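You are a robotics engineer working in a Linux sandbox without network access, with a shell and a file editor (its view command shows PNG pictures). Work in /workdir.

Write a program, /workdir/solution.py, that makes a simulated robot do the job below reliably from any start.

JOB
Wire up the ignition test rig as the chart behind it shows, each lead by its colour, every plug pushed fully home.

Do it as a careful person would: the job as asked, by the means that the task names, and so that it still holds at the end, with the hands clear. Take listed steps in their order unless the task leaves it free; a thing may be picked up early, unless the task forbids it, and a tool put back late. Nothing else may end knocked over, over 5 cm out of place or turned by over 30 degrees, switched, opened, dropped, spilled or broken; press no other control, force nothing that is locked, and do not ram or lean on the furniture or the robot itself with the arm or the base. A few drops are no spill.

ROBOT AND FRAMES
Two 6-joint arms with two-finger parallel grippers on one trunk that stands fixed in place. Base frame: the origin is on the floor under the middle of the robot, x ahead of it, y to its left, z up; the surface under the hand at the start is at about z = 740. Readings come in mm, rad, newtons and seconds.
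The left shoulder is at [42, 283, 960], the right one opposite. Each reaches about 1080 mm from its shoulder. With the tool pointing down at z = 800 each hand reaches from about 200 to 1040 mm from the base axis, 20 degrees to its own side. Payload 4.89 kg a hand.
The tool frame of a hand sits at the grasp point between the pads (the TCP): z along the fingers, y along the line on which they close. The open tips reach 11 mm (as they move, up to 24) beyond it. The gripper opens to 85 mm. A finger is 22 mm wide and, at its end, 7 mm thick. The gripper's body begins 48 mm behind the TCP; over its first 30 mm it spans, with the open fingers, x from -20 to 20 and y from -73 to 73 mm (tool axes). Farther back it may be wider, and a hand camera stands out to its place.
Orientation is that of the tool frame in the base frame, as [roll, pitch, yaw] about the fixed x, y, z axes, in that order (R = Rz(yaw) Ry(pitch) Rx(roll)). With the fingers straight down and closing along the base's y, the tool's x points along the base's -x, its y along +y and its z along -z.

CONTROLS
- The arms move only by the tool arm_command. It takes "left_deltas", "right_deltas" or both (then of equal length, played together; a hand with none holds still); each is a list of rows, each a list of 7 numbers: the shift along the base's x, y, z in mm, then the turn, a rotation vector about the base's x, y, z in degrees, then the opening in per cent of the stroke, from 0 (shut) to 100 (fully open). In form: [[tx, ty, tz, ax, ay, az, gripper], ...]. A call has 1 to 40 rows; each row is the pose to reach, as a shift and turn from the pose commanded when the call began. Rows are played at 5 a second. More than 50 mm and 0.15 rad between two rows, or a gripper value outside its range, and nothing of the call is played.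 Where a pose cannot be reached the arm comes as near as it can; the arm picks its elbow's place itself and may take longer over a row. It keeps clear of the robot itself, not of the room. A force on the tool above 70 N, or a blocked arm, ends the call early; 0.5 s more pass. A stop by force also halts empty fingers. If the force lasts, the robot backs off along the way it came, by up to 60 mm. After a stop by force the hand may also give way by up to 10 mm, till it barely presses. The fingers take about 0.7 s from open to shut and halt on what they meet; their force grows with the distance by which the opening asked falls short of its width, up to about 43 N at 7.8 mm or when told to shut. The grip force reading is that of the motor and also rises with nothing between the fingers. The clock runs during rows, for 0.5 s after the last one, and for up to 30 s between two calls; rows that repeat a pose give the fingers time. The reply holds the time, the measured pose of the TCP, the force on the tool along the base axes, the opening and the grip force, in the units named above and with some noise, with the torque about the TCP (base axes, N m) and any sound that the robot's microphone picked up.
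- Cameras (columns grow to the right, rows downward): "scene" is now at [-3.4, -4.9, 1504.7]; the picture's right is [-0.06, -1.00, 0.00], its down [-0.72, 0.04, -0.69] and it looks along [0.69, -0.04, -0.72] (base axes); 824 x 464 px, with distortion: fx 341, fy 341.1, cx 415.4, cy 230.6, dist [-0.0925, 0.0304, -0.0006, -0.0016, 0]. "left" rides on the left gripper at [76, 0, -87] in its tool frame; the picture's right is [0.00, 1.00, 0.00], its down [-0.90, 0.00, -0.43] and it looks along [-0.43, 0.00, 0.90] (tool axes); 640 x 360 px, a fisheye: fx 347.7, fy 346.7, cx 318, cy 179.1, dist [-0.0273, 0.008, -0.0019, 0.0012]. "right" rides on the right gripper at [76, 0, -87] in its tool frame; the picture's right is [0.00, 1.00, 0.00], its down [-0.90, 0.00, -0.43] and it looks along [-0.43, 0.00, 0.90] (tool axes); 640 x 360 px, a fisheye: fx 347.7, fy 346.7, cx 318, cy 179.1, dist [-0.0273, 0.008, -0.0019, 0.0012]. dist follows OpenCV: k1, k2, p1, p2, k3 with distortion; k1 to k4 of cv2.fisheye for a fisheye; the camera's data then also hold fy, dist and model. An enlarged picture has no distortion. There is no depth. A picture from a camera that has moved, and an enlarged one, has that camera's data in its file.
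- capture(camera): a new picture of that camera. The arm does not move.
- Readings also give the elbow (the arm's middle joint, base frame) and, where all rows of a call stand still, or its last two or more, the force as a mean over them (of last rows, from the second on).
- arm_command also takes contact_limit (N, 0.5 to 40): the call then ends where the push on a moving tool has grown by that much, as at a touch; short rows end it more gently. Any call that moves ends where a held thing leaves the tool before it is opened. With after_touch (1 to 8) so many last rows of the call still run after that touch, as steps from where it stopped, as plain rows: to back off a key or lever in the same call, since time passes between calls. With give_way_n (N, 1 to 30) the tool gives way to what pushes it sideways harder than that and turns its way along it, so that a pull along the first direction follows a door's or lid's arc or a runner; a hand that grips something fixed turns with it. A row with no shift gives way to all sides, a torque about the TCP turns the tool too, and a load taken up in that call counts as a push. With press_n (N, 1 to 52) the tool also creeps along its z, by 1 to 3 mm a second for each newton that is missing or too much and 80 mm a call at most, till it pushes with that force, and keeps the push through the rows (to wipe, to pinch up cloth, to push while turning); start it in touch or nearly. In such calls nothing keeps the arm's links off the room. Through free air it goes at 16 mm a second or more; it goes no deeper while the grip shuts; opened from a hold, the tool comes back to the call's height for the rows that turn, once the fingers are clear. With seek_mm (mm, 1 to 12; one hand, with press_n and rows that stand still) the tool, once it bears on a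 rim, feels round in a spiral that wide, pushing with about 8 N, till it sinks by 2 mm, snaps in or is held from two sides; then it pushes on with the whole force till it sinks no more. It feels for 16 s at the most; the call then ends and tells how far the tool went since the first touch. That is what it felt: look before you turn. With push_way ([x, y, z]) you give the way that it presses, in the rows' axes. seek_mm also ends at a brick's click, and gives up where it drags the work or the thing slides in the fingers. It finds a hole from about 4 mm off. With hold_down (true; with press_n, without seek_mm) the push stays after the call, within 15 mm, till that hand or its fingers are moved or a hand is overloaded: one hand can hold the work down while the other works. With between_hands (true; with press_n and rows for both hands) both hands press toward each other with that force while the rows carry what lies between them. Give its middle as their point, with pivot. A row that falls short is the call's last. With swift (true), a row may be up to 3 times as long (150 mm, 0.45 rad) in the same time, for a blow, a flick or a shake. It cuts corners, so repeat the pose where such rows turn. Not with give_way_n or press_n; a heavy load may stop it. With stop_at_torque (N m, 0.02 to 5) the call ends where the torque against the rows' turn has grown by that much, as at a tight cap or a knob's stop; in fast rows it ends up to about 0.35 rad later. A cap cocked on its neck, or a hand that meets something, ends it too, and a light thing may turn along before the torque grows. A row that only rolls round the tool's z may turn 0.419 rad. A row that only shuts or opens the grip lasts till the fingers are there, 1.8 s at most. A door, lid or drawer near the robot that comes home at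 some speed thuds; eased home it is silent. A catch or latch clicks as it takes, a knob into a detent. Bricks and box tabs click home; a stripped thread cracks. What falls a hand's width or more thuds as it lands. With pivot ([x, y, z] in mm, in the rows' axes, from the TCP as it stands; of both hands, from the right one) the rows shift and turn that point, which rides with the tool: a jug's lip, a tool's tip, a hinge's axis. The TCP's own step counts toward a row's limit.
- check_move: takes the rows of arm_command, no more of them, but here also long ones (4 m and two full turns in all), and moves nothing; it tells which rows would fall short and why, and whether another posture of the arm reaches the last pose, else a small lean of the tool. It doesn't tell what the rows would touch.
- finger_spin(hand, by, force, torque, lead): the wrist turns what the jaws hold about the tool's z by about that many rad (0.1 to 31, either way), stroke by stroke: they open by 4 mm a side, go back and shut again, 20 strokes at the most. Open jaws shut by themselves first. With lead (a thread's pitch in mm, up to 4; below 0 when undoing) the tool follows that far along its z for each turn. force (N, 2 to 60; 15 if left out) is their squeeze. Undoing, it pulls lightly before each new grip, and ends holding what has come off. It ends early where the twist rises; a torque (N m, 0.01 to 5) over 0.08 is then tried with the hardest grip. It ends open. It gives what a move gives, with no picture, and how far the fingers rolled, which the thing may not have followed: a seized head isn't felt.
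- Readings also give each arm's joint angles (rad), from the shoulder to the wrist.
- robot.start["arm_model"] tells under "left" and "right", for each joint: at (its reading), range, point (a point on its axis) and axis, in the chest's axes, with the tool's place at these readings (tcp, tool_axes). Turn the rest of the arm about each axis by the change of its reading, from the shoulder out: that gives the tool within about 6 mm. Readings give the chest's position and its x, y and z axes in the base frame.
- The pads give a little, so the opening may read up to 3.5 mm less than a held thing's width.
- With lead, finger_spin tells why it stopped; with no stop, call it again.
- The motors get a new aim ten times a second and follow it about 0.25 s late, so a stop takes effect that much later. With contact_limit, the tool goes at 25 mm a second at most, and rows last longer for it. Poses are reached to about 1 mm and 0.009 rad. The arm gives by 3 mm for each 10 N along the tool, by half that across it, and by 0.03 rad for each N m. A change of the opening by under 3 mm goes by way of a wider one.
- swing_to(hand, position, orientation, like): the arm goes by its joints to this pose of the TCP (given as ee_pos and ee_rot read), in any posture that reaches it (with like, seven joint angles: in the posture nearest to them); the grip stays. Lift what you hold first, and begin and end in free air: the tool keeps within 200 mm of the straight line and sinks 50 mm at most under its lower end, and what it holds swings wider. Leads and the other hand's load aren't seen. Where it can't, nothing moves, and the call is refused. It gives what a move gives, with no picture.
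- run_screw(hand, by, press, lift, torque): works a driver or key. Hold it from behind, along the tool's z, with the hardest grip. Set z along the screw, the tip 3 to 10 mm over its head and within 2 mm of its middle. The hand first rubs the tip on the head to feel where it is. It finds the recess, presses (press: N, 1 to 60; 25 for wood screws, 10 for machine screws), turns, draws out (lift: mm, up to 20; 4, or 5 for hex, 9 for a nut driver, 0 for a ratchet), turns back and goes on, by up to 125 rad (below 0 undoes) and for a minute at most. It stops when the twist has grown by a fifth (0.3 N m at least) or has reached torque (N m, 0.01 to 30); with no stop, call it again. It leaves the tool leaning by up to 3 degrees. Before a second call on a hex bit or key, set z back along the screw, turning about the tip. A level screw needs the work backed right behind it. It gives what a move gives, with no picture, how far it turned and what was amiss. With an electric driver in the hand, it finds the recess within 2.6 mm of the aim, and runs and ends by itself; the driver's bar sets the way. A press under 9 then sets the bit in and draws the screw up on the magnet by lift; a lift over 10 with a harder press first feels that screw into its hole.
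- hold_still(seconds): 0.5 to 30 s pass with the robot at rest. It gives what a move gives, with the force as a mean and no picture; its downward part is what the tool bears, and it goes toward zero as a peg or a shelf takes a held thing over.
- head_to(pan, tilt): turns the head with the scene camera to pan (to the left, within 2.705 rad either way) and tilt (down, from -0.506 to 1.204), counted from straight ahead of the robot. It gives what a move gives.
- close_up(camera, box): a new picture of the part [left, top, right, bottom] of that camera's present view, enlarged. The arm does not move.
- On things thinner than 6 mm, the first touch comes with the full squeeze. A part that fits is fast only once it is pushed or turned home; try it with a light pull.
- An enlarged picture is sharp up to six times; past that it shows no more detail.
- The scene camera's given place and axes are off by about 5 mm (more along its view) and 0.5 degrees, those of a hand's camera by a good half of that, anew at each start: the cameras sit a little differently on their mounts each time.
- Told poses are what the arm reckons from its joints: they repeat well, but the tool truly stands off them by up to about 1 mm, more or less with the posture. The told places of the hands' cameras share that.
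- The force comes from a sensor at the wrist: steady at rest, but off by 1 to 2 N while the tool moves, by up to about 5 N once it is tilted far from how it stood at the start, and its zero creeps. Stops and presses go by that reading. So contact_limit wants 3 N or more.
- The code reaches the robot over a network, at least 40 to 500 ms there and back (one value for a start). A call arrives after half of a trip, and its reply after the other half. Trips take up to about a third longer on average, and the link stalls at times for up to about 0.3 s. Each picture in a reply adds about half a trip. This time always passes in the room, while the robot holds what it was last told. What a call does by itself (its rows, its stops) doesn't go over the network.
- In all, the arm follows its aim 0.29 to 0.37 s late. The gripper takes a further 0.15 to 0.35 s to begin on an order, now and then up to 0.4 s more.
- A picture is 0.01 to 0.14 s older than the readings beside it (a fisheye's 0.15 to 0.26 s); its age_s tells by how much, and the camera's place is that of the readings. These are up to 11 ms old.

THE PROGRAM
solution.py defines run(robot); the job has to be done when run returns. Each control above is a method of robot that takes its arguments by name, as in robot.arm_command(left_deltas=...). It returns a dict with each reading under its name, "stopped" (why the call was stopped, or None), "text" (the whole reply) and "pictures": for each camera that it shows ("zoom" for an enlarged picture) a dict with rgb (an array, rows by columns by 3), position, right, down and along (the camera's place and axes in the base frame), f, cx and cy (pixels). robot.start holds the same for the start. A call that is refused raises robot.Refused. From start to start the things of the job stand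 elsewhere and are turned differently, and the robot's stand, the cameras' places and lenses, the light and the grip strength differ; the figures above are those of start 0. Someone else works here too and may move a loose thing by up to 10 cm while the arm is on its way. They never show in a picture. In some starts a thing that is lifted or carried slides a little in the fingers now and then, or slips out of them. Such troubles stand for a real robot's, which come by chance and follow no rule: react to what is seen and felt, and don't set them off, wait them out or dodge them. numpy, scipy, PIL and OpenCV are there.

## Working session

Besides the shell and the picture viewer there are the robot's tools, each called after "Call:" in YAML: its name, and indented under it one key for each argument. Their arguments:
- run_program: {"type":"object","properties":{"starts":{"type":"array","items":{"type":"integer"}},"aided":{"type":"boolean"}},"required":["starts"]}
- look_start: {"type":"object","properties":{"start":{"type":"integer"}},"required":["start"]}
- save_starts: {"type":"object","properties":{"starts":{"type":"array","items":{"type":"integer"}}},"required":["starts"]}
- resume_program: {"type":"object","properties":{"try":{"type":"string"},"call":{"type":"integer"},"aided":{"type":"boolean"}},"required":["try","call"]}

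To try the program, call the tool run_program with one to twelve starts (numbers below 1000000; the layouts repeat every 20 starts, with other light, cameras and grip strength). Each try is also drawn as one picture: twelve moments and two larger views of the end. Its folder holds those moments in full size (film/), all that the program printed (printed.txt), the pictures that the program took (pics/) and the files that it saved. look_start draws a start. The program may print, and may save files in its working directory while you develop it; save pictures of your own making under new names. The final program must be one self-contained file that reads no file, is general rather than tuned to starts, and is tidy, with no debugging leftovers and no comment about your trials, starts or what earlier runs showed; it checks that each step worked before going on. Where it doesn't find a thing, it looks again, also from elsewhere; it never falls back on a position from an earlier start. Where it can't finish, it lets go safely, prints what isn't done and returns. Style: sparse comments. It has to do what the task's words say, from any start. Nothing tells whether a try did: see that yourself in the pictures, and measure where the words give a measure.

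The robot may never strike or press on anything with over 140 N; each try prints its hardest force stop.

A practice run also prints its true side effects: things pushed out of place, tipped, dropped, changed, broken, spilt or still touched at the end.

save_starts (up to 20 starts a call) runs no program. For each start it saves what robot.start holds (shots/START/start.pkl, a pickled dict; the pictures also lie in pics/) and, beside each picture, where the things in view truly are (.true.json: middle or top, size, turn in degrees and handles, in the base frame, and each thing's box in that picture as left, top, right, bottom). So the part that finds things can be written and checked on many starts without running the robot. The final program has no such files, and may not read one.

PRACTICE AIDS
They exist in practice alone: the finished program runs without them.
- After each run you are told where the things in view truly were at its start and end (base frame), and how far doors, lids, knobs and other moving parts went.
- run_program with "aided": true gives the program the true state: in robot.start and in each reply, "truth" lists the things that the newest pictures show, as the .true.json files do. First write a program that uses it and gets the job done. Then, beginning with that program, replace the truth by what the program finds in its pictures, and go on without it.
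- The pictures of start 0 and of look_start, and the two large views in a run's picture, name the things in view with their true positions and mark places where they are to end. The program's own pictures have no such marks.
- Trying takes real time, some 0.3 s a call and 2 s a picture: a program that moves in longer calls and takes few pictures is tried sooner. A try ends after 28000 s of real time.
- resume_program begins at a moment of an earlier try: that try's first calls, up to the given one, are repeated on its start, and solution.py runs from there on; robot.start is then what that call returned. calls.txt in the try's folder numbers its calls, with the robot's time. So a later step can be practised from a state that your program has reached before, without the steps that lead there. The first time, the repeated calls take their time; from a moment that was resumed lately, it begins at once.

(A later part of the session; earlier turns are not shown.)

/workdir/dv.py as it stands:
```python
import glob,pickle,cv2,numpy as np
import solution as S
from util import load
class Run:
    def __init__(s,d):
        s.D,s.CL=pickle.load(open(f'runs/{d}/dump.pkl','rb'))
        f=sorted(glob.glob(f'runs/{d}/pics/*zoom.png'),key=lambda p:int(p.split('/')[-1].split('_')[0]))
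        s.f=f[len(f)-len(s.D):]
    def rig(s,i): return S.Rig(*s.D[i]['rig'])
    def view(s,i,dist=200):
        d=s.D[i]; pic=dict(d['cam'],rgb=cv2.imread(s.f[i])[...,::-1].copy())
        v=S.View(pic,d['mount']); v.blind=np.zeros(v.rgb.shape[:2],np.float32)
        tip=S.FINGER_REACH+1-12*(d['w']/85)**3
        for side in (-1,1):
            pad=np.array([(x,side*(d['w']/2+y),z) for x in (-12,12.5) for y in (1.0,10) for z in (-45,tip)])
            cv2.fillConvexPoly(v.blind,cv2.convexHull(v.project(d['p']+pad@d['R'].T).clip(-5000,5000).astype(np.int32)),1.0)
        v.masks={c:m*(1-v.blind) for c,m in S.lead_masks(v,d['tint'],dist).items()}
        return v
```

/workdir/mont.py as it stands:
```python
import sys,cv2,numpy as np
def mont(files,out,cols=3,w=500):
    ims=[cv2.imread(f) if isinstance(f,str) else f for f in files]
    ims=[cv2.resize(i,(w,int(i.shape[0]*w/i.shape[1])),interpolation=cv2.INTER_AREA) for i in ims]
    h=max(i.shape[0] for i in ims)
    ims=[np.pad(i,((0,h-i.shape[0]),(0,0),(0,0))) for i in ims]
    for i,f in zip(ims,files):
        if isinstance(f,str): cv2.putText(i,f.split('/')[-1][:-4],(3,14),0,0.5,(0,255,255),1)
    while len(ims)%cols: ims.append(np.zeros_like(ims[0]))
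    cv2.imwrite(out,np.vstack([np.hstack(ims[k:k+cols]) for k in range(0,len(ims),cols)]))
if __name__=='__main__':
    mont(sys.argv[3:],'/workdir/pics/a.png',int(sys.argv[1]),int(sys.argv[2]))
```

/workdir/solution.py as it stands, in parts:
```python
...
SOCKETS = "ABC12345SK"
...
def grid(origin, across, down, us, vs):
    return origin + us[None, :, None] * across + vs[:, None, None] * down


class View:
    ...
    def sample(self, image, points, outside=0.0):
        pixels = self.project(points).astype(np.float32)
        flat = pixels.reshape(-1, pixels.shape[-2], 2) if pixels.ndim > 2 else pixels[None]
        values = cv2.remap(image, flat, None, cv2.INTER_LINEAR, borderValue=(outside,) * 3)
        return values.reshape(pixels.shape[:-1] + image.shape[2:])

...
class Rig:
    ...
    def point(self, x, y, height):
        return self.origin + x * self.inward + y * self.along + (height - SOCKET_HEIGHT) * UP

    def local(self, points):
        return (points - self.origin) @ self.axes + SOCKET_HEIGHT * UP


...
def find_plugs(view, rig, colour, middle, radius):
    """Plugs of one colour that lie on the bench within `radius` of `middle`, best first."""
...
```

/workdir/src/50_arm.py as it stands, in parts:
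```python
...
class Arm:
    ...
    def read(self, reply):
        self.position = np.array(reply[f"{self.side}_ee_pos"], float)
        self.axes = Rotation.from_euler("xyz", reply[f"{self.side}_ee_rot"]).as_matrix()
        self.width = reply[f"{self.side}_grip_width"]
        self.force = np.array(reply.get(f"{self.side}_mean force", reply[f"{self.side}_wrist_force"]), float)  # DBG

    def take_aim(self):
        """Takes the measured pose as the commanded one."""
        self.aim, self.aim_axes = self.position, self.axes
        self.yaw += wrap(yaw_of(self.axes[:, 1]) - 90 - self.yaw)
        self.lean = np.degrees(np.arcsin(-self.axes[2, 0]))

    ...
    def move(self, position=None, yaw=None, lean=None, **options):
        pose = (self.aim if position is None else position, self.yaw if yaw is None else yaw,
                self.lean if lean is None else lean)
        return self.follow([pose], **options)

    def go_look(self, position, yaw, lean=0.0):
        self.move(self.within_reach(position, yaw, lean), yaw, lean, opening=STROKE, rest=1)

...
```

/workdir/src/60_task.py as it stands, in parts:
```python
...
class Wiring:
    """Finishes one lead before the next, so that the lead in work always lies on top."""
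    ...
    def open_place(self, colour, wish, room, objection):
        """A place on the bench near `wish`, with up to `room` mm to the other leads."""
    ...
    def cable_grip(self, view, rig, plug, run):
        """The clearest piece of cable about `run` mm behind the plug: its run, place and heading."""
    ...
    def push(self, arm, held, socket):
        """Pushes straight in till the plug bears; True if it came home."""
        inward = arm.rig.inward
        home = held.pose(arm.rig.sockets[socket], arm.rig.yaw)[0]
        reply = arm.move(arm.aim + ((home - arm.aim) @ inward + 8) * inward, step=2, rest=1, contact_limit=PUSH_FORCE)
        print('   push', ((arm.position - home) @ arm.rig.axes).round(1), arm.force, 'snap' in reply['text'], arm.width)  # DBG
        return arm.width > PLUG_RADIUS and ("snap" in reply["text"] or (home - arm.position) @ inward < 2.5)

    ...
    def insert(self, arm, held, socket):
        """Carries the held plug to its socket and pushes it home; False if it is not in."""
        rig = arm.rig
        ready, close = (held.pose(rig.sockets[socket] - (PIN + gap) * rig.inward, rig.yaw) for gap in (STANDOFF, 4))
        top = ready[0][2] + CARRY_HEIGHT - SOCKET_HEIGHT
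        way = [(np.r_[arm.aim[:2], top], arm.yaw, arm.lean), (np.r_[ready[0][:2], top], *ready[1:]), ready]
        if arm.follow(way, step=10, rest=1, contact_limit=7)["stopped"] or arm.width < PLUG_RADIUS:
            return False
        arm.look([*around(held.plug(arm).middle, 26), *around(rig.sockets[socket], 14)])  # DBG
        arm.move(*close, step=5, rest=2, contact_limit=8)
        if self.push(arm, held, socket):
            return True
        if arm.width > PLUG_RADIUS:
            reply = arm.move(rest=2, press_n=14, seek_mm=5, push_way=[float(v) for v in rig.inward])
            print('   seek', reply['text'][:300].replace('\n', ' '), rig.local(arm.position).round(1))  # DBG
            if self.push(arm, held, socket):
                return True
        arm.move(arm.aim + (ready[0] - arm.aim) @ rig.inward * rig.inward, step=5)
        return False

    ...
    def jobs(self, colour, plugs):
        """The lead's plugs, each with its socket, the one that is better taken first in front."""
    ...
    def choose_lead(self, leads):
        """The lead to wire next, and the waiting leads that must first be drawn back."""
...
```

```bash
cd /workdir; python3 - <<'E'
p='src/50_arm.py'; s=open(p).read()
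s=s.replace('''    def go_look(self''','''    def seek(self, way):
        """Presses the held pin along `way` and feels round for the hole."""
        reply = self.robot.arm_command(**{f"{self.side}_deltas": [[0.0] * 7] * 3},
                                       press_n=13, seek_mm=5, push_way=[float(v) for v in way])
        self.read(reply)
        self.take_aim()
        print('   seek', reply['text'][:400].replace('\\n', ' '), self.rig.local(self.position).round(1))  # DBG

    def go_look(self''')
open(p,'w').write(s)
p='src/60_task.py'; s=open(p).read()
a=s.index("            reply = arm.move(rest=2, press_n=14"); b=s.index("            if self.push(arm, held, socket):\n                return True\n        arm.move(arm.aim + (ready")
s=s[:a]+"            arm.seek(rig.inward)\n"+s[b:]
open(p,'w').write(s)
E
cat src/*.py > solution.py
cat > t9.py <<'E'
from dv import *
class A:
    def __init__(s,sign): s.sign=sign
for s in (0,2,13,18):
    r=Run(f'006_start{s}'); v=r.view(0,360); rig=r.rig(0)
    w=S.Wiring.__new__(S.Wiring); w.wiring=['red','blue','green','blue','red','yellow','green','white','white','yellow']
    w.filled=set(); w.failures=[]; w.rig=rig; w.overview=v
    w.pulls,w.drags,w.misses=S.Counter(),S.Counter(),S.Counter()
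    leads={c:S.find_plugs(v,rig,c,rig.point(-150,0,0),460)[:2] for c in S.INK_CHROMA}
    print(s,{c:[rig.local(p.middle)[:2].round().tolist() for p in l] for c,l in leads.items()})
    print(w.choose_lead(leads))
    for c in leads:
        g=w.cable_grip(v,rig,leads[c][0],190)
        print('  ',c,[(round(j[0],2),S.SOCKETS[j[2]]) for j in w.jobs(c,leads[c])],g[0],rig.local(g[1]).round(),round(g[2]), rig.local(w.open_place(c,rig.point(-245,rig.local(g[1])[1],0),55,lambda sp:np.abs(rig.local(sp)[...,0]+245))).round())
E
python3 t9.py
```

```text
0 {'red': [[-82.0, 148.0], [-56.0, 97.0]], 'green': [[-121.0, -28.0], [-99.0, 24.0]], 'blue': [[-101.0, 226.0], [-68.0, 271.0]], 'yellow': [[-81.0, -226.0], [-63.0, -279.0]], 'white': [[-63.0, -151.0], [-58.0, -95.0]]}
('white', ['red'])
   red [(np.float64(0.0), 'A'), (np.float64(0.0), '2')] 192.0 [-233.   37.    3.] -68 [-244.   54.    0.]
   green [(np.float64(0.0), '4'), (np.float64(0.0), 'C')] 192.0 [-280.   72.    3.] 55 [-244.  154.    0.]
   blue [(np.float64(0.0), '1'), (np.float64(1.5), 'B')] 168.0 [-254.  316.    3.] 77 [-246.  298.    0.]
   yellow [(np.float64(0.91), 'K'), (np.float64(0.93), '3')] 176.0 [-240. -313.    3.] -80 [-244. -296.    0.]
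   white [(np.float64(0.0), 'S'), (np.float64(0.0), '5')] 192.0 [-246. -107.    3.] 74 [-244. -108.    0.]
2 {'red': [[-75.0, 67.0], [-69.0, 123.0]], 'green': [[-48.0, -60.0], [-50.0, -5.0]], 'blue': [[-129.0, 232.0], [-136.0, 177.0]], 'yellow': [[-132.0, -229.0], [-149.0, -282.0]], 'white': [[-121.0, -77.0], [-125.0, -133.0]]}
('green', ['red'])
   red [(np.float64(0.0), '2'), (np.float64(0.0), 'A')] 192.0 [-255.  115.    3.] 72 [-244.  114.    0.]
   green [(np.float64(0.0), 'C'), (np.float64(0.12), '4')] 192.0 [-236.  -14.    3.] 82 [-246.    6.    0.]
   blue [(np.float64(0.01), '1'), (np.float64(0.94), 'B')] 192.0 [-316.  224.    3.] 87 [-246.  220.    0.]
   yellow [(np.float64(0.97), 'K'), (np.float64(1.49), '3')] 192.0 [-315. -199.    3.] 70 [-244. -198.    0.]
   white [(np.float64(0.0), 'S'), (np.float64(1.3), '5')] 192.0 [-310.  -92.    3.] 88 [-246. -100.    0.]
13 {'red': [[-48.0, 150.0], [-79.0, 104.0]], 'green': [[-104.0, 40.0], [-111.0, -15.0]], 'blue': [[-134.0, 177.0], [-145.0, 232.0]], 'yellow': [[-143.0, -209.0], [-175.0, -255.0]], 'white': [[-66.0, -54.0], [-63.0, -109.0]]}
('white', ['red'])
   red [(np.float64(0.01), 'A'), (np.float64(0.03), '2')] 216.0 [-229.  203.    4.] 81 [-246.  286.    0.]
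   green [(np.float64(0.0), 'C'), (np.float64(0.0), '4')] 192.0 [-294.   34.    3.] 88 [-244.   36.    0.]
   blue [(np.float64(0.0), '1'), (np.float64(2.22), 'B')] 192.0 [-322.  171.    4.] -80 [-248.  128.    0.]
   yellow [(np.float64(0.49), 'K'), (np.float64(1.32), '3')] 192.0 [-308. -126.    3.] 52 [-244. -174.    0.]
   white [(np.float64(0.0), 'S'), (np.float64(0.28), '5')] 184.0 [-251.  -81.    3.] 82 [-244.  -62.    0.]
18 {'red': [[-126.0, 135.0], [-106.0, 83.0]], 'green': [[-95.0, -19.0], [-63.0, 26.0]], 'blue': [[-48.0, 198.0], [-48.0, 143.0]], 'yellow': [[-98.0, -229.0], [-106.0, -284.0]], 'white': [[-117.0, -140.0], [-141.0, -88.0]]}
('blue', ['red'])
   red [(np.float64(1.3), 'A'), (np.float64(1.3), '2')] 192.0 [-289.   39.    3.] -71 [-246.    2.    0.]
   green [(np.float64(0.0), '4'), (np.float64(0.0), 'C')] 160.0 [-237.   87.    3.] -86 [-244.   60.    0.]
   blue [(np.float64(0.01), '1'), (np.float64(0.08), 'B')] 192.0 [-233.  190.    3.] -85 [-246.  190.    0.]
   yellow [(np.float64(0.98), 'K'), (np.float64(1.22), '3')] 200.0 [-285. -239.    3.] 88 [-244. -274.    0.]
   white [(np.float64(0.0), 'S'), (np.float64(0.0), '5')] 192.0 [-299. -195.    3.] -72 [-246. -134.    0.]
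```

Call:
run_program:
  starts: [20,33,38,26,37,32]

```text
start 20: the program ran to its end; ended at 598 s after 300 calls; force stops 0; side effects: none; picture: runs/007_start20/film.png
truly, at the start (base frame, mm): red lead middle [639.0, 76.0, 744.0]; red plug middle [729.0, 153.0, 746.0], turned -65.0 degrees; red plug middle [756.0, 104.0, 746.0], turned -63.0 degrees; blue lead middle [628.0, 307.0, 743.0]; blue plug middle [746.0, 274.0, 746.0], turned -125.0 degrees; blue plug middle [714.0, 229.0, 746.0], turned -125.0 degrees; green lead middle [596.0, 46.0, 743.0]; green plug middle [714.0, 29.0, 747.0], turned -112.0 degrees; green plug middle [692.0, -23.0, 746.0], turned -112.0 degrees; yellow lead middle [637.0, -290.0, 743.0]; yellow plug middle [733.0, -219.0, 746.0], turned -67.0 degrees; yellow plug middle [754.0, -271.0, 746.0], turned -67.0 degrees; white lead middle [637.0, -109.0, 743.0]; white plug middle [754.0, -89.0, 746.0], turned -94.0 degrees; white plug middle [750.0, -145.0, 746.0], turned -94.0 degrees; black grommet middle [625.0, 393.0, 760.0], turned 90.0 degrees
truly, at the end (base frame, mm): red lead middle [693.0, 148.0, 767.0]; red plug middle [799.0, 225.0, 785.0], turned -90.0 degrees; red plug middle [799.0, 45.0, 785.0], turned -89.0 degrees; blue lead middle [687.0, 125.0, 762.0]; blue plug middle [799.0, 185.0, 785.0], turned -90.0 degrees; blue plug middle [799.0, 85.0, 785.0], turned -90.0 degrees; green lead middle [691.0, 56.0, 763.0]; green plug middle [799.0, 145.0, 785.0], turned -90.0 degrees; green plug middle [799.0, -35.0, 785.0], turned -90.0 degrees; yellow lead middle [697.0, -109.0, 767.0]; yellow plug middle [799.0, 5.0, 785.0], turned -90.0 degrees; yellow plug middle [799.0, -225.0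, 785.0], turned -90.0 degrees; white lead middle [686.0, -109.0, 762.0]; white plug middle [799.0, -75.0, 785.0], turned -90.0 degrees; white plug middle [799.0, -145.0, 785.0], turned -90.0 degrees; black grommet middle [625.0, 393.0, 760.0], turned 90.0 degrees
g', -143, -18, -24), ('g', -165, 40, -12), ('b', -63, 268, 36), ('y', -83, -227, 24), ('y', -61, -278, 24)]
job blue B left 0.0 pic 25
   fit blue [-63.7 268.2   6.4] 31.4 -2.4 0.81
   push [ 0.5 -0.1 -0.1] [-2.2  0.7 -0.7] True 12.5
survey 32 [('r', -254, 160, -12), ('r', -254, 94, 0), ('g', -143, -18, -24), ('g', -164, 40, -12), ('y', -83, -227, 24), ('y', -62, -277, 24)]
seat B -0.7; 
job green 4 right 0.0 pic 33
   fit green [-142.1  -18.6    6.4] -22.9 -1.0 0.99
   push [ 0.3 -0.4 -0.1] [-1.8 -0.3  0.2] True 12.9
survey 40 [('r', -252, 162, 48), ('r', -205, 72, 60), ('g', -90, 52, 0), ('y', -81, -226, 24), ('y', -59, -277, 24)]
job green C left 0.53 pic 40
   fit green [-91.2  53.2   6.2] -3.4 -0.2 1.0
   grasp {'cost': 0.7, 'start': 20.0, 'shift': -2.0, 'turn': 0.0, 'opening': 22.0, 'lean': 6.0, 'leave': 20.0, 'yaw': -3.4}
   push [1.  0.3 0.1] [-2.3  0.5 -0.6] True 11.9
survey 48 [('r', -253, 159, 72), ('r', -181, 75, 96), ('y', -84, -227, 24), ('y', -63, -277, 24)]
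seat B -0.7; 
job yellow 3 right 0.92 pic 49
   fit yellow [ -79.9 -225.8    7.1] 23.0 -0.6 0.97
   push [ 0.4 -0.3  0.4] [-2.4 -0.2  0.7] True 12.9
survey 56 [('r', -253, 159, 72), ('r', -181, 76, 96), ('y', -64, -259, -54)]
seat C -0.9; 
job yellow K right 0.0 pic 57
   fit yellow [ -65.1 -258.2    6. ] -55.3 1.6 1.0
   push [ 0.9 -0.1 -1.1] [-3.  -0.1  0.1] True 12.9
survey 64 [('r', -253, 159, 72), ('r', -180, 75, 96)]
seat C -0.5; 
job red A left 0.03 pic 65
   fit red [-253.4  159.7    6.6] 71.9 -2.1 0.97
   push [ 0.5  0.3 -0. ] [-2.2  0.8 -0.5] True 12.9
survey 72 [('r', -181, 76, 102)]
seat B -0.8; 
job red 2 left 1.3 pic 73
   fit red [-180.3   75.9    6.3] 105.9 1.1 0.99
   grasp {'cost': 4.6, 'start': 36.0, 'shift': 0.0, 'turn': 0.0, 'opening': 24.0, 'lean': 6.0, 'leave': -28.0, 'yaw': 105.9}
drag red True
   stop: stopped in row 11 (left   the force on the tool changed by as much as  [-209.9   44.5   24.3] [-0.4 -0.2  0.7]
   cable 77 72.0 [-210.2   44.5   24.6] -63 2.3 [-0.52 -0.12  0.36]
   drawn to [-244.4   56.5   26.8] 0 2.3
survey 78 [('r', -189, 68, 18)]
seat B -0.7; 
job red 2 left 1.23 pic 79
   fit red [-191.    68.5    7.9] 16.6 7.0 0.91
   grasp {'cost': 0.8, 'start': -16.0, 'shift': 0.0, 'turn': 0.0, 'opening': 24.0, 'lean': 6.0, 'leave': -44.0, 'yaw': 16.6}
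   push [ 0.6  0.2 -0.6] [-2.5  0.4 -0.7] True 11.9
seat A -0.4; seat B -0.4; seat C -0.4; seat 1 -0.4; seat 2 -0.2; seat 3 -0.2; seat 4 -0.7; seat 5 -1.2; seat S -0.7; seat K -0.9; 
All ten plugs are home.

start 33: the program ran to its end; ended at 533 s after 274 calls; force stops 0; side effects: none; picture: runs/007_start33/film.png
truly, at the start (base frame, mm): red lead middle [549.0, 191.0, 747.0]; red plug middle [664.0, 155.0, 746.0], turned -123.0 degrees; red plug middle [634.0, 108.0, 746.0], turned -123.0 degrees; blue lead middle [458.0, 189.0, 743.0]; blue plug middle [567.0, 237.0, 746.0], turned -80.0 degrees; blue plug middle [577.0, 183.0, 746.0], turned -80.0 degrees; green lead middle [489.0, 34.0, 743.0]; green plug middle [607.0, 46.0, 746.0], turned -98.0 degrees; green plug middle [600.0, -9.0, 746.0], turned -98.0 degrees; yellow lead middle [460.0, -160.0, 743.0]; yellow plug middle [569.0, -207.0, 746.0], turned -127.0 degrees; yellow plug middle [535.0, -252.0, 746.0], turned -127.0 degrees; white lead middle [532.0, -78.0, 743.0]; white plug middle [648.0, -48.0, 746.0], turned -89.0 degrees; white plug middle [648.0, -104.0, 746.0], turned -89.0 degrees; black source coil middle [685.0, 445.0, 762.0], turned -87.0 degrees
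truly, at the end (base frame, mm): red lead middle [590.0, 131.0, 766.0]; red plug middle [699.0, 225.0, 785.0], turned -90.0 degrees; red plug middle [699.0, 45.0, 785.0], turned -90.0 degrees; blue lead middle [586.0, 136.0, 761.0]; blue plug middle [699.0, 185.0, 785.0], turned -90.0 degrees; blue plug middle [699.0, 85.0, 785.0], turned -90.0 degrees; green lead middle [591.0, 56.0, 763.0]; green plug middle [699.0, 145.0, 785.0], turned -90.0 degrees; green plug middle [699.0, -35.0, 785.0], turned -90.0 degrees; yellow lead middle [597.0, -111.0, 768.0]; yellow plug middle [699.0, 5.0, 785.0], turned -90.0 degrees; yellow plug middle [699.0, -225.0, 785.0], turned -90.0 degrees; white lead middle [586.0, -109.0, 762.0]; white plug middle [699.0, -75.0, 785.0], turned -90.0 degrees; white plug middle [699.0, -145.0, 785.0], turned -90.0 degrees; black grommet middle [525.0, 393.0, 760.0], turned 90.0 degrees
-192, 167, 24), ('y', -143, -209, -36), ('y', -176, -253, -36)]
job blue 1 left 0.61 pic 17
   fit blue [-193.   167.9    6.1] 23.4 -0.7 1.0
   push [ 0.4  0.1 -0.2] [-0.9 -1.2 -1.8] True 12.8
survey 24 [('r', -251, 94, 0), ('r', -226, 163, 12), ('g', -106, 41, -6), ('g', -112, -13, -6), ('b', -153, 235, 24), ('y', -143, -209, -36), ('y', -174, -255, -36)]
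job blue B left 0.0 pic 24
   fit blue [-152.2  236.4    5.8] 23.3 -0.6 0.99
   push [ 0.2  0.1 -0.2] [-0.5 -0.4 -0.5] True 11.9
survey 31 [('r', -238, 86, -30), ('r', -153, 147, -30), ('g', -105, 41, -6), ('g', -113, -13, -6), ('y', -176, -254, -36), ('y', -142, -210, -36)]
pull red
   stop: stopped in row 11 (left   the force on the tool changed by as much as  [-335.8  227.1   24. ] [ 0.5 -0.1  0.3]
   cable 32 192.0 [-335.3  227.3   24.3] 25 3.2 [-0.07 -0.31  0.29]
   drawn to [-424.8  130.8   26.8] 38 2.9
survey 33 [('r', -233, 160, 6), ('r', -255, 85, -6), ('g', -106, 41, -6), ('g', -111, -13, -6), ('y', -143, -209, -36), ('y', -174, -254, -36)]
seat B -0.6; 
job green C left 0.0 pic 34
   fit green [-105.7   41.5    5.7] -7.5 0.7 0.99
   push [ 0.7  0.1 -0.1] [-1.8 -0.6 -0.5] True 12.8
survey 41 [('r', -232, 160, 6), ('r', -254, 88, 0), ('g', -109, -13, -42), ('y', -142, -210, -36), ('y', -174, -255, -36)]
job green 4 left 0.0 pic 41
   fit green [-110.2  -13.2    5.4] -40.8 1.2 0.99
   push [ 0.6 -0.1 -1.1] [-1.4 -1.2 -0.4] True 12.8
survey 48 [('r', -233, 160, 6), ('r', -254, 87, -6), ('y', -143, -209, -36), ('y', -175, -254, -36)]
job red 2 left 0.54 pic 48
   fit red [-253.8   88.3    6.2] -2.5 0.0 0.99
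   push [ 0.1 -0.1 -0.4] [-0.9  0.   0. ] True 12.8
survey 55 [('r', -228, 175, 90), ('y', -141, -210, -36), ('y', -174, -255, -36)]
job red A left 0.0 pic 55
   fit red [-227.9  175.9    5.2] 86.5 -3.5 0.98
   push [ 0.2  0.1 -0.9] [-1.1 -0.5  0. ] True 11.9
survey 62 [('y', -143, -209, -36), ('y', -175, -254, -36)]
job yellow K right 0.5 pic 62
   fit yellow [-176.6 -254.8    6.4] -37.3 1.3 0.95
   push [0.5 0.1 0.2] [-0.9 -0.7 -0.4] True 12.8
survey 69 [('y', -102, -183, 6)]
seat C -0.8; 
job yellow 3 right 1.3 pic 70
   fit yellow [-101.6 -181.5    5.4] 10.9 -0.6 0.97
   grasp {'cost': 0.5, 'start': 0.0, 'shift': -2.0, 'turn': 0.0, 'opening': 22.0, 'lean': 6.0, 'leave': 0.0, 'yaw': 10.9}
   push [ 0.3  0.1 -0.4] [-2.5 -0.3 -0.5] True 11.9
seat A -0.6; seat B -0.9; seat C -0.8; seat 1 -0.4; seat 2 -0.5; seat 3 -0.3; seat 4 -0.1; seat 5 -0.7; seat S -0.0; seat K -0.4; 
All ten plugs are home.

start 38: the program ran to its end; ended at 514 s after 279 calls; force stops 0; side effects: none; picture: runs/007_start38/film.png
truly, at the start (base frame, mm): red lead middle [538.0, 174.0, 743.0]; red plug middle [636.0, 241.0, 746.0], turned -69.0 degrees; red plug middle [656.0, 189.0, 746.0], turned -69.0 degrees; blue lead middle [600.0, 290.0, 743.0]; blue plug middle [715.0, 304.0, 746.0], turned -90.0 degrees; blue plug middle [715.0, 249.0, 746.0], turned -90.0 degrees; green lead middle [590.0, 176.0, 747.0]; green plug middle [700.0, 131.0, 746.0], turned -126.0 degrees; green plug middle [668.0, 85.0, 746.0], turned -126.0 degrees; yellow lead middle [546.0, -133.0, 744.0]; yellow plug middle [665.0, -125.0, 746.0], turned -99.0 degrees; yellow plug middle [656.0, -179.0, 746.0], turned -100.0 degrees; white lead middle [529.0, -57.0, 744.0]; white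 plug middle [620.0, 19.0, 746.0], turned -64.0 degrees; white plug middle [645.0, -32.0, 746.0], turned -64.0 degrees; brown oil seal middle [625.0, 497.0, 755.0], turned 90.0 degrees
truly, at the end (base frame, mm): red lead middle [640.0, 233.0, 766.0]; red plug middle [749.0, 325.0, 785.0], turned -90.0 degrees; red plug middle [749.0, 145.0, 785.0], turned -90.0 degrees; blue lead middle [637.0, 245.0, 762.0]; blue plug middle [749.0, 285.0, 785.0], turned -90.0 degrees; blue plug middle [749.0, 185.0, 785.0], turned -90.0 degrees; green lead middle [641.0, 157.0, 765.0]; green plug middle [749.0, 245.0, 785.0], turned -90.0 degrees; green plug middle [749.0, 65.0, 785.0], turned -90.0 degrees; yellow lead middle [649.0, -7.0, 765.0]; yellow plug middle [749.0, 105.0, 785.0], turned -90.0 degrees; yellow plug middle [749.0, -125.0, 785.0], turned -90.0 degrees; white lead middle [636.0, -8.0, 762.0]; white plug middle [749.0, 25.0, 785.0], turned -90.0 degrees; white plug middle [749.0, -45.0, 785.0], turned -90.0 degrees; black grommet middle [575.0, 493.0, 760.0], turned 90.0 degrees
 14, 18), ('g', -100, 27, 0), ('g', -95, -18, -6), ('b', -47, 197, 12), ('y', -96, -229, -12), ('y', -106, -283, -12), ('w', -140, -87, 24), ('w', -117, -138, 24)]
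job blue B left 0.0 pic 10
   fit blue [-47.2 198.1   6.6] 11.7 -0.4 1.0
   push [ 0.3 -0.   0.3] [-1.9  0.6 -0.1] True 12.8
survey 17 [('r', -261, 85, 18), ('r', -267, 14, 18), ('g', -100, 27, 0), ('g', -95, -18, -6), ('y', -96, -229, -12), ('y', -108, -282, -12), ('w', -117, -138, 24), ('w', -140, -87, 24)]
seat B -0.8; 
job green C left 0.0 pic 18
   fit green [-99.9  27.4   6.1] -0.1 -0.1 0.98
   push [ 1.  -0.1  0.5] [-1.7  0.4  1.1] True 12.8
survey 25 [('r', -263, 16, 18), ('r', -262, 85, 18), ('g', -93, -18, -36), ('y', -96, -229, -12), ('y', -108, -282, -12), ('w', -142, -88, 24), ('w', -116, -138, 24)]
seat B -0.8; 
job green 4 left 0.0 pic 26
   fit green [-94.3 -18.7   6.5] -36.7 0.9 0.97
   push [-0.3 -0.2 -0.5] [-1.6 -0.7 -0.1] True 12.8
survey 33 [('r', -262, 88, 24), ('r', -263, 16, 18), ('y', -97, -229, -12), ('y', -108, -282, -12), ('w', -142, -88, 24), ('w', -117, -138, 24)]
seat B -1.1; 
job white 5 left 0.0 pic 34
   fit white [-142.3  -87.5    6.1] 26.4 -1.6 0.74
   push [-0.2 -0.  -0.5] [-1.2  1.1 -0.4] True 12.8
survey 41 [('r', -263, 16, 18), ('r', -262, 88, 24), ('y', -99, -227, -12), ('y', -106, -282, -12), ('w', -101, -145, 24)]
seat B -0.8; 
job white S right 0.0 pic 42
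   fit white [-100.8 -145.7    6.6] 28.2 -0.5 0.91
   push [1.  0.5 0.4] [-1.4  0.  -0.3] True 12.0
survey 49 [('r', -263, 15, 18), ('r', -261, 85, 18), ('y', -60, -250, -42), ('y', -106, -282, -30)]
seat C -0.8; 
job yellow 3 left 1.2 pic 50
   fit yellow [ -61.1 -249.4    4.9] -40.7 -0.9 0.94
   push [ 1.  -0.1 -0.4] [-1.4  0.5 -1. ] True 12.0
survey 57 [('r', -263, 16, 18), ('r', -261, 85, 18), ('y', -102, -280, -72)]
seat B -0.7; seat S -1.3; 
job yellow K right 0.0 pic 59
   fit yellow [-101.3 -279.5    6.2] -69.2 -1.8 0.89
   push [1.  0.5 0.2] [-2.   0.   0.3] True 12.0
survey 66 [('r', -263, 15, 18), ('r', -262, 88, 24)]
seat C -0.6; 
job red 2 left 0.62 pic 67
   fit red [-262.4   16.6    6.2] 20.8 -0.7 0.97
   push [-0.  -0.4 -0.1] [-1.6  0.1  1.1] True 12.8
survey 74 [('r', -254, 110, 96)]
seat B -0.9; seat S -0.5; 
job red A left 0.0 pic 76
   fit red [-253.9  111.5    6.2] 93.9 3.6 0.94
   push [-1.  -0.1  1. ] [-2.1  0.5  2.6] True 12.0
seat A -0.4; seat B -0.4; seat C -0.3; seat 1 -0.2; seat 2 -0.3; seat 3 -0.0; seat 4 0.1; seat 5 0.0; seat S -0.9; seat K -1.2; 
All ten plugs are home.

start 26: the program ran to its end; ended at 511 s after 278 calls; force stops 0; side effects: none; picture: runs/007_start26/film.png
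truly, at the start (base frame, mm): red lead middle [496.0, 56.0, 743.0]; red plug middle [604.0, 106.0, 746.0], turned -79.0 degrees; red plug middle [615.0, 51.0, 746.0], turned -79.0 degrees; blue lead middle [473.0, 233.0, 743.0]; blue plug middle [592.0, 229.0, 746.0], turned -105.0 degrees; blue plug middle [578.0, 176.0, 746.0], turned -105.0 degrees; green lead middle [510.0, -83.0, 743.0]; green plug middle [625.0, -52.0, 746.0], turned -89.0 degrees; green plug middle [627.0, -108.0, 746.0], turned -88.0 degrees; yellow lead middle [475.0, -257.0, 743.0]; yellow plug middle [593.0, -270.0, 746.0], turned -110.0 degrees; yellow plug middle [574.0, -323.0, 746.0], turned -110.0 degrees; white lead middle [549.0, -252.0, 748.0]; white plug middle [634.0, -169.0, 746.0], turned -59.0 degrees; white plug middle [663.0, -216.0, 746.0], turned -59.0 degrees; wound bobbin middle [660.0, -470.0, 755.0], turned -90.0 degrees
truly, at the end (base frame, mm): red lead middle [590.0, 84.0, 765.0]; red plug middle [699.0, 175.0, 785.0], turned -90.0 degrees; red plug middle [699.0, -5.0, 785.0], turned -90.0 degrees; blue lead middle [586.0, 85.0, 762.0]; blue plug middle [699.0, 135.0, 785.0], turned -90.0 degrees; blue plug middle [699.0, 35.0, 785.0], turned -90.0 degrees; green lead middle [591.0, 6.0, 762.0]; green plug middle [699.0, 95.0, 785.0], turned -90.0 degrees; green plug middle [699.0, -85.0, 785.0], turned -90.0 degrees; yellow lead middle [596.0, -161.0, 770.0]; yellow plug middle [699.0, -45.0, 785.0], turned -90.0 degrees; yellow plug middle [699.0, -275.0, 785.0], turned -90.0 degrees; white lead middle [586.0, -158.0, 765.0]; white plug middle [699.0, -125.0, 785.0], turned -90.0 degrees; white plug middle [699.0, -195.0, 785.0], turned -90.0 degrees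; white terminal block middle [525.0, 430.0, 760.0], turned 0.0 degrees
('g', -83, -57, -48), ('b', -121, 274, -12), ('b', -135, 220, -18), ('y', -136, -276, -18), ('y', -119, -223, -18), ('w', -75, -124, 30), ('w', -46, -171, 30)]
job green 4 right 0.0 pic 10
   fit green [-84.1 -57.4   7.3] -45.6 0.5 0.9
   push [-0.   0.6  0.5] [-1.3 -0.1 -0.4] True 12.9
survey 17 [('r', -256, 80, -6), ('r', -254, 154, 0), ('b', -136, 220, -18), ('b', -121, 273, -12), ('y', -134, -277, -18), ('y', -119, -223, -18), ('w', -78, -126, 30), ('w', -48, -173, 30)]
seat C -0.8; 
job white 5 right 0.0 pic 18
   fit white [ -77.8 -125.     6.1] 31.0 -0.0 0.89
   push [ 0.5  0.8 -0.5] [-1.8  0.  -0.9] True 12.9
survey 25 [('r', -255, 79, -6), ('r', -254, 154, 0), ('b', -135, 219, -18), ('b', -121, 273, -12), ('y', -121, -223, -18), ('y', -138, -276, -18), ('w', -46, -177, -6)]
seat C -1.0; 
job white S right 0.0 pic 26
   fit white [ -46.5 -176.2    6.1] -2.2 -1.1 0.87
   hold 31 0.57 0.0
   push [0.4 0.8 0.2] [-0.5  1.5 -0.5] True 12.0
survey 33 [('r', -255, 79, -6), ('r', -253, 151, -6), ('b', -136, 219, -18), ('b', -121, 273, -12), ('y', -119, -224, -18), ('y', -136, -278, -24)]
seat C -0.9; 
job blue 1 left 0.0 pic 34
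   fit blue [-134.9  221.8    6.7] -15.1 -0.4 0.98
   push [-0.  -0.2  0.5] [-1.5  0.  -0.7] True 12.9
survey 41 [('r', -256, 81, -6), ('r', -255, 154, 0), ('b', -116, 270, 54), ('y', -139, -275, -24), ('y', -121, -222, -18)]
job blue B left 0.0 pic 41
   fit blue [-114.6  270.     7.5] 53.3 -0.5 0.86
   push [ 0.5 -0.1  0.7] [-0.3  0.2 -0.7] True 12.4
survey 48 [('r', -256, 81, -6), ('r', -254, 151, -6), ('y', -120, -223, -18), ('y', -140, -275, -18)]
seat B -0.7; 
job yellow K right 0.85 pic 49
   fit yellow [-137.8 -276.7    6. ] -19.6 -0.5 0.97
   push [ 1.1  0.7 -0.2] [-1.4 -0.3  0.1] True 12.9
survey 56 [('r', -255, 80, -6), ('r', -253, 154, 0), ('y', -89, -204, -6)]
seat C -0.9; 
job yellow 3 right 0.0 pic 57
   fit yellow [ -89.  -205.4    5.6] -7.5 -0.4 0.9
   push [ 0.7  0.7 -0.3] [-1.5 -0.3 -0.9] True 12.0
survey 64 [('r', -255, 79, -6), ('r', -253, 151, -6)]
seat C -0.9; 
job red 2 left 0.78 pic 65
   fit red [-254.8   81.8    6.5] -4.6 -0.3 0.99
   push [ 0.  -0.3  0.2] [-1.2 -0.5 -0.7] True 12.9
survey 72 [('r', -239, 168, 90)]
seat B -1.0; 
job red A left 0.0 pic 73
   fit red [-238.4  171.     6.5] 84.0 -4.3 0.88
   push [ 1.4 -0.3 -0.5] [ 0.1 -0.8 -0.8] True 12.4
seat A -0.5; seat B -0.8; seat C -0.9; seat 1 -0.4; seat 2 -0.5; seat 3 -0.2; seat 4 -0.3; seat 5 -1.0; seat S -0.8; seat K -0.8; 
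All ten plugs are home.

start 37: the program ran to its end; ended at 582 s after 313 calls; force stops 0; side effects: none; picture: runs/007_start37/film.png
truly, at the start (base frame, mm): red lead middle [572.0, 183.0, 744.0]; red plug middle [687.0, 142.0, 746.0], turned -120.0 degrees; red plug middle [653.0, 100.0, 746.0], turned -120.0 degrees; blue lead middle [570.0, 220.0, 744.0]; blue plug middle [657.0, 293.0, 746.0], turned -74.0 degrees; blue plug middle [692.0, 243.0, 746.0], turned -61.0 degrees; green lead middle [564.0, 23.0, 743.0]; green plug middle [682.0, 34.0, 746.0], turned -98.0 degrees; green plug middle [674.0, -21.0, 746.0], turned -98.0 degrees; yellow lead middle [520.0, -269.0, 743.0]; yellow plug middle [615.0, -197.0, 746.0], turned -66.0 degrees; yellow plug middle [637.0, -249.0, 746.0], turned -66.0 degrees; white lead middle [581.0, -139.0, 743.0]; white plug middle [688.0, -87.0, 746.0], turned -78.0 degrees; white plug middle [700.0, -141.0, 746.0], turned -78.0 degrees; round magnet middle [650.0, -388.0, 754.0], turned 90.0 degrees
truly, at the end (base frame, mm): red lead middle [641.0, 140.0, 765.0]; red plug middle [749.0, 225.0, 785.0], turned -90.0 degrees; red plug middle [749.0, 45.0, 785.0], turned -90.0 degrees; blue lead middle [636.0, 138.0, 762.0]; blue plug middle [749.0, 185.0, 785.0], turned -90.0 degrees; blue plug middle [749.0, 85.0, 785.0], turned -90.0 degrees; green lead middle [642.0, 56.0, 761.0]; green plug middle [749.0, 145.0, 785.0], turned -90.0 degrees; green plug middle [749.0, -35.0, 785.0], turned -90.0 degrees; yellow lead middle [647.0, -111.0, 768.0]; yellow plug middle [749.0, 5.0, 785.0], turned -90.0 degrees; yellow plug middle [749.0, -225.0, 785.0], turned -90.0 degrees; white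 lead middle [636.0, -108.0, 762.0]; white plug middle [749.0, -75.0, 785.0], turned -90.0 degrees; white plug middle [749.0, -145.0, 785.0], turned -90.0 degrees; black grommet middle [575.0, 393.0, 760.0], turned 90.0 degrees
8, 6), ('r', -267, 132, -6), ('b', -200, 230, 36), ('b', -215, 192, 36), ('y', -148, -203, 24), ('y', -125, -254, 24)]
seat C -0.6; 
job yellow K right 0.33 pic 34
   fit yellow [-124.5 -254.9    6.1] 23.5 -0.5 0.95
   push [ 1.5  0.  -0.3] [-1.   0.5 -0.8] True 12.9
survey 41 [('r', -232, 118, 6), ('r', -265, 133, -6), ('b', -199, 230, 36), ('b', -214, 192, 36), ('y', -147, -198, 24)]
seat C -0.4; 
job yellow 3 right 0.0 pic 42
   fit yellow [-147.5 -199.5    5.1] 25.9 -0.0 0.94
   push [ 1.3  0.  -0.9] [-1.4  0.1  0. ] True 11.9
survey 49 [('r', -233, 117, 6), ('r', -266, 132, -6), ('b', -200, 229, 36), ('b', -215, 192, 36)]
seat C -0.3; 
job blue B left 1.54 pic 50
   fit blue [-200.8  229.8    5.9] 35.2 0.3 0.93
   grasp {'cost': 0.1, 'start': 0.0, 'shift': 2.0, 'turn': 0.0, 'opening': 22.0, 'lean': 6.0, 'leave': 0.0, 'yaw': 35.2}
   push [ 0.4  0.1 -0.7] [-0.9  0.2  0.1] True 12.9
survey 57 [('r', -229, 92, -90), ('r', -214, 134, -102), ('b', -121, 184, 24)]
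seat B -0.5; 
job blue 1 left 0.03 pic 58
   fit blue [-120.3  186.     5.7] 25.4 -0.2 0.89
   grasp {'cost': 0.9, 'start': -24.0, 'shift': 0.0, 'turn': 0.0, 'opening': 24.0, 'lean': 6.0, 'leave': -24.0, 'yaw': 25.4}
   refit 63 [ 4.4 -3.2 -0. ] -1.6 0.88
   push [ 0.5  0.1 -0.8] [-1.2  0.4 -0.6] True 12.9
survey 66 [('r', -237, 80, -138), ('r', -200, 104, -132)]
seat B -0.2; 
job red 2 left 0.15 pic 67
   fit red [-235.5   81.2    5.4] -135.9 -1.3 0.82
   grasp {'cost': 0.5, 'start': 12.0, 'shift': 0.0, 'turn': 0.0, 'opening': 24.0, 'lean': 6.0, 'leave': 12.0, 'yaw': -135.9}
   refit 71 [-1.7 -1.5 -0.1] 0.2 1.0
   width 15.5 [-0.16  0.23  0.29]
   FAILED
survey 73 [('r', -237, 81, -138), ('r', -204, 106, -114)]
seat B -0.5; 
job red A left 1.12 pic 74
   fit red [-203.   103.     7.3] -137.2 -8.1 0.72
   grasp {'cost': 1.3, 'start': 8.0, 'shift': -2.0, 'turn': 0.0, 'opening': 22.0, 'lean': 6.0, 'leave': 8.0, 'yaw': -137.2}
   refit 78 [-1.4 -1.5 -0.3] -0.2 0.79
   push [ 0.7 -0.  -0.5] [-1.7  0.  -0.5] True 11.9
survey 82 [('r', -247, 80, -150)]
seat S -0.8; 
job red 2 left 1.0 pic 83
   fit red [-246.5   80.6    5.7] -147.4 -0.4 0.91
   grasp {'cost': 0.5, 'start': 0.0, 'shift': 0.0, 'turn': 0.0, 'opening': 19.0, 'lean': 6.0, 'leave': 0.0, 'yaw': -147.4}
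   refit 87 [-1.3 -1.2 -0. ] -0.0 1.0
   push [ 0.  -0.  -0.3] [-2.  -0.5 -0.7] True 11.9
seat A -0.2; seat B -0.3; seat C -0.2; seat 1 -0.6; seat 2 -0.6; seat 3 -0.3; seat 4 -0.7; seat 5 -1.3; seat S -0.4; seat K -1.0; 
All ten plugs are home.

start 32: the program ran to its end; ended at 558 s after 316 calls; force stops 0; side effects: none; picture: runs/007_start32/film.png
truly, at the start (base frame, mm): red lead middle [550.0, 226.0, 743.0]; red plug middle [666.0, 252.0, 746.0], turned -91.0 degrees; red plug middle [666.0, 196.0, 747.0], turned -92.0 degrees; blue lead middle [556.0, 338.0, 743.0]; blue plug middle [675.0, 350.0, 746.0], turned -98.0 degrees; blue plug middle [667.0, 295.0, 746.0], turned -98.0 degrees; green lead middle [586.0, 166.0, 744.0]; green plug middle [698.0, 125.0, 746.0], turned -124.0 degrees; green plug middle [667.0, 78.0, 746.0], turned -124.0 degrees; yellow lead middle [533.0, -177.0, 743.0]; yellow plug middle [626.0, -103.0, 746.0], turned -65.0 degrees; yellow plug middle [650.0, -154.0, 746.0], turned -65.0 degrees; white lead middle [535.0, 44.0, 743.0]; white plug middle [653.0, 27.0, 746.0], turned -112.0 degrees; white plug middle [632.0, -25.0, 746.0], turned -112.0 degrees; black grommet middle [575.0, 493.0, 760.0], turned 90.0 degrees
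truly, at the end (base frame, mm): red lead middle [664.0, 241.0, 771.0]; red plug middle [749.0, 145.0, 785.0], turned -90.0 degrees; red plug middle [749.0, 325.0, 785.0], turned -90.0 degrees; blue lead middle [637.0, 237.0, 761.0]; blue plug middle [749.0, 285.0, 785.0], turned -90.0 degrees; blue plug middle [749.0, 185.0, 785.0], turned -90.0 degrees; green lead middle [643.0, 162.0, 763.0]; green plug middle [749.0, 245.0, 785.0], turned -90.0 degrees; green plug middle [749.0, 65.0, 785.0], turned -90.0 degrees; yellow lead middle [647.0, -11.0, 768.0]; yellow plug middle [749.0, 105.0, 785.0], turned -90.0 degrees; yellow plug middle [749.0, -125.0, 785.0], turned -90.0 degrees; white lead middle [636.0, -13.0, 762.0]; white plug middle [749.0, 25.0, 785.0], turned -90.0 degrees; white plug middle [749.0, -45.0, 785.0], turned -90.0 degrees; black grommet middle [575.0, 493.0, 760.0], turned 90.0 degrees
)]
job green 4 left 0.0 pic 31
   fit green [-147.    -4.7    6.1] -20.4 -0.9 0.96
   hold 36 0.87 0.0
   push [ 0.6 -0.4  0.3] [-0.8 -0.5  0.4] True 12.7
survey 39 [('r', -261, 174, 54), ('r', -219, 71, 78), ('g', -92, 78, 6), ('y', -138, -210, 24), ('y', -116, -261, 24)]
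job green C left 1.3 pic 39
   fit green [-91.7  76.8   5.9] 0.3 -0.0 0.64
   fit green [-91.7  76.8   5.9] 0.3 -0.0 0.64
   fit green [-91.7  76.8   5.9] 0.3 -0.0 0.64
drag green True
   stop: stopped in row 11 (left   the force on the tool changed by as much as  [-194.4   70.7   24.9] [0.1 0.4 0.9]
   cable 43 80.0 [-194.4   70.7   25.1] 24 3.2 [ 0.19 -0.4   0.69]
   drawn to [-258.3   34.6   26. ] 0 3.2
survey 44 [('r', -277, 35, 114), ('r', -265, 161, 66), ('g', -162, 79, 30), ('y', -137, -209, 24), ('y', -113, -260, 24)]
job green C left 1.3 pic 44
   fit green [-161.    80.1    5.5] 27.1 -0.3 0.95
   grasp {'cost': 1.1, 'start': -40.0, 'shift': 0.0, 'turn': 0.0, 'opening': 24.0, 'lean': 6.0, 'leave': -68.0, 'yaw': 27.1}
   push [ 0.3 -0.3 -0.6] [-2.2 -0.2 -0.3] True 12.7
survey 52 [('r', -277, 131, 90), ('r', -224, 134, 120), ('y', -137, -209, 24), ('y', -114, -260, 24)]
seat B 0.7;    push [-0.1  0.   0. ] [-1.2 -0.6  1.1] False 12.3

survey 56 [('r', -275, 128, 90), ('r', -224, 134, 120), ('y', -137, -209, 24), ('y', -114, -260, 24)]
seat S 0.4; 
job yellow K right 0.49 pic 57
   fit yellow [-113.8 -260.     6.3] 24.9 0.1 0.94
   push [-0.2  0.4 -0. ] [-1.1  0.  -0.8] True 12.7
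survey 64 [('r', -277, 133, 90), ('r', -225, 136, 120), ('y', -137, -203, 18)]
seat S 0.1; 
job yellow 3 left 0.01 pic 65
   fit yellow [-135.3 -205.6    5.6] 17.5 -0.5 0.91
   push [ 0.7 -0.4 -0.2] [-1.  -0.5 -0.1] True 12.0
survey 72 [('r', -278, 130, 90), ('r', -225, 134, 120)]
job red 2 left 0.24 pic 72
   fit red [-276.9  129.3    6.5] 91.5 1.7 0.93
   push [ 0.9 -0.5 -0.1] [-1.1 -0.5  0.2] True 12.7
survey 79 [('r', -225, 133, 120)]
job red A left 0.0 pic 79
   fit red [-224.1  132.     6.9] 122.5 0.5 0.97
   grasp {'cost': 0.1, 'start': 0.0, 'shift': 2.0, 'turn': 0.0, 'opening': 22.0, 'lean': 6.0, 'leave': 0.0, 'yaw': 122.5}
   push [-0.5 -0.3  0.7] [-2.  -0.1  0. ] True 12.3
seat A 0.9;    push [-0.7 -0.3  0.1] [-1.1 -0.5  0.5] False 12.0
seat B 0.8; seat C 0.7; seat 1 -0.0; seat 2 -0.2; seat 3 -0.0; seat 4 -0.4; seat 5 -0.5; seat S 0.4; seat K 0.2; 
seat A 0.8; seat B 0.7; seat C 0.6; seat 1 -0.0; seat 2 -0.2; seat 3 0.0; seat 4 -0.5; seat 5 -0.8; seat S 0.2; seat K -0.0; 
All ten plugs are home.
```

```bash
cd /workdir; cp solution.py sol_v2.py; cat > ov.py <<'E'
import sys
from dv import *
from mont import mont
ims=[]
for d in sys.argv[1:]:
    r=Run(d)
    for i,e in enumerate(r.D):
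        if e['p'][2]>980:
            v=r.view(i,360); rig=r.rig(i)
            P=S.grid(rig.point(0,0,0),-rig.along,-rig.inward,np.arange(-400,400,1.25),np.arange(-40,480,1.25))
            im=v.sample(v.rgb,P)[...,::-1].copy(); cv2.putText(im,f'{d[4:]} {i+1}',(3,400),0,0.8,(0,255,255),2); ims.append(im)
mont(ims,'pics/a.png',5,390)
E
python3 ov.py 007_start37 007_start32
```

```text
(no output)
```

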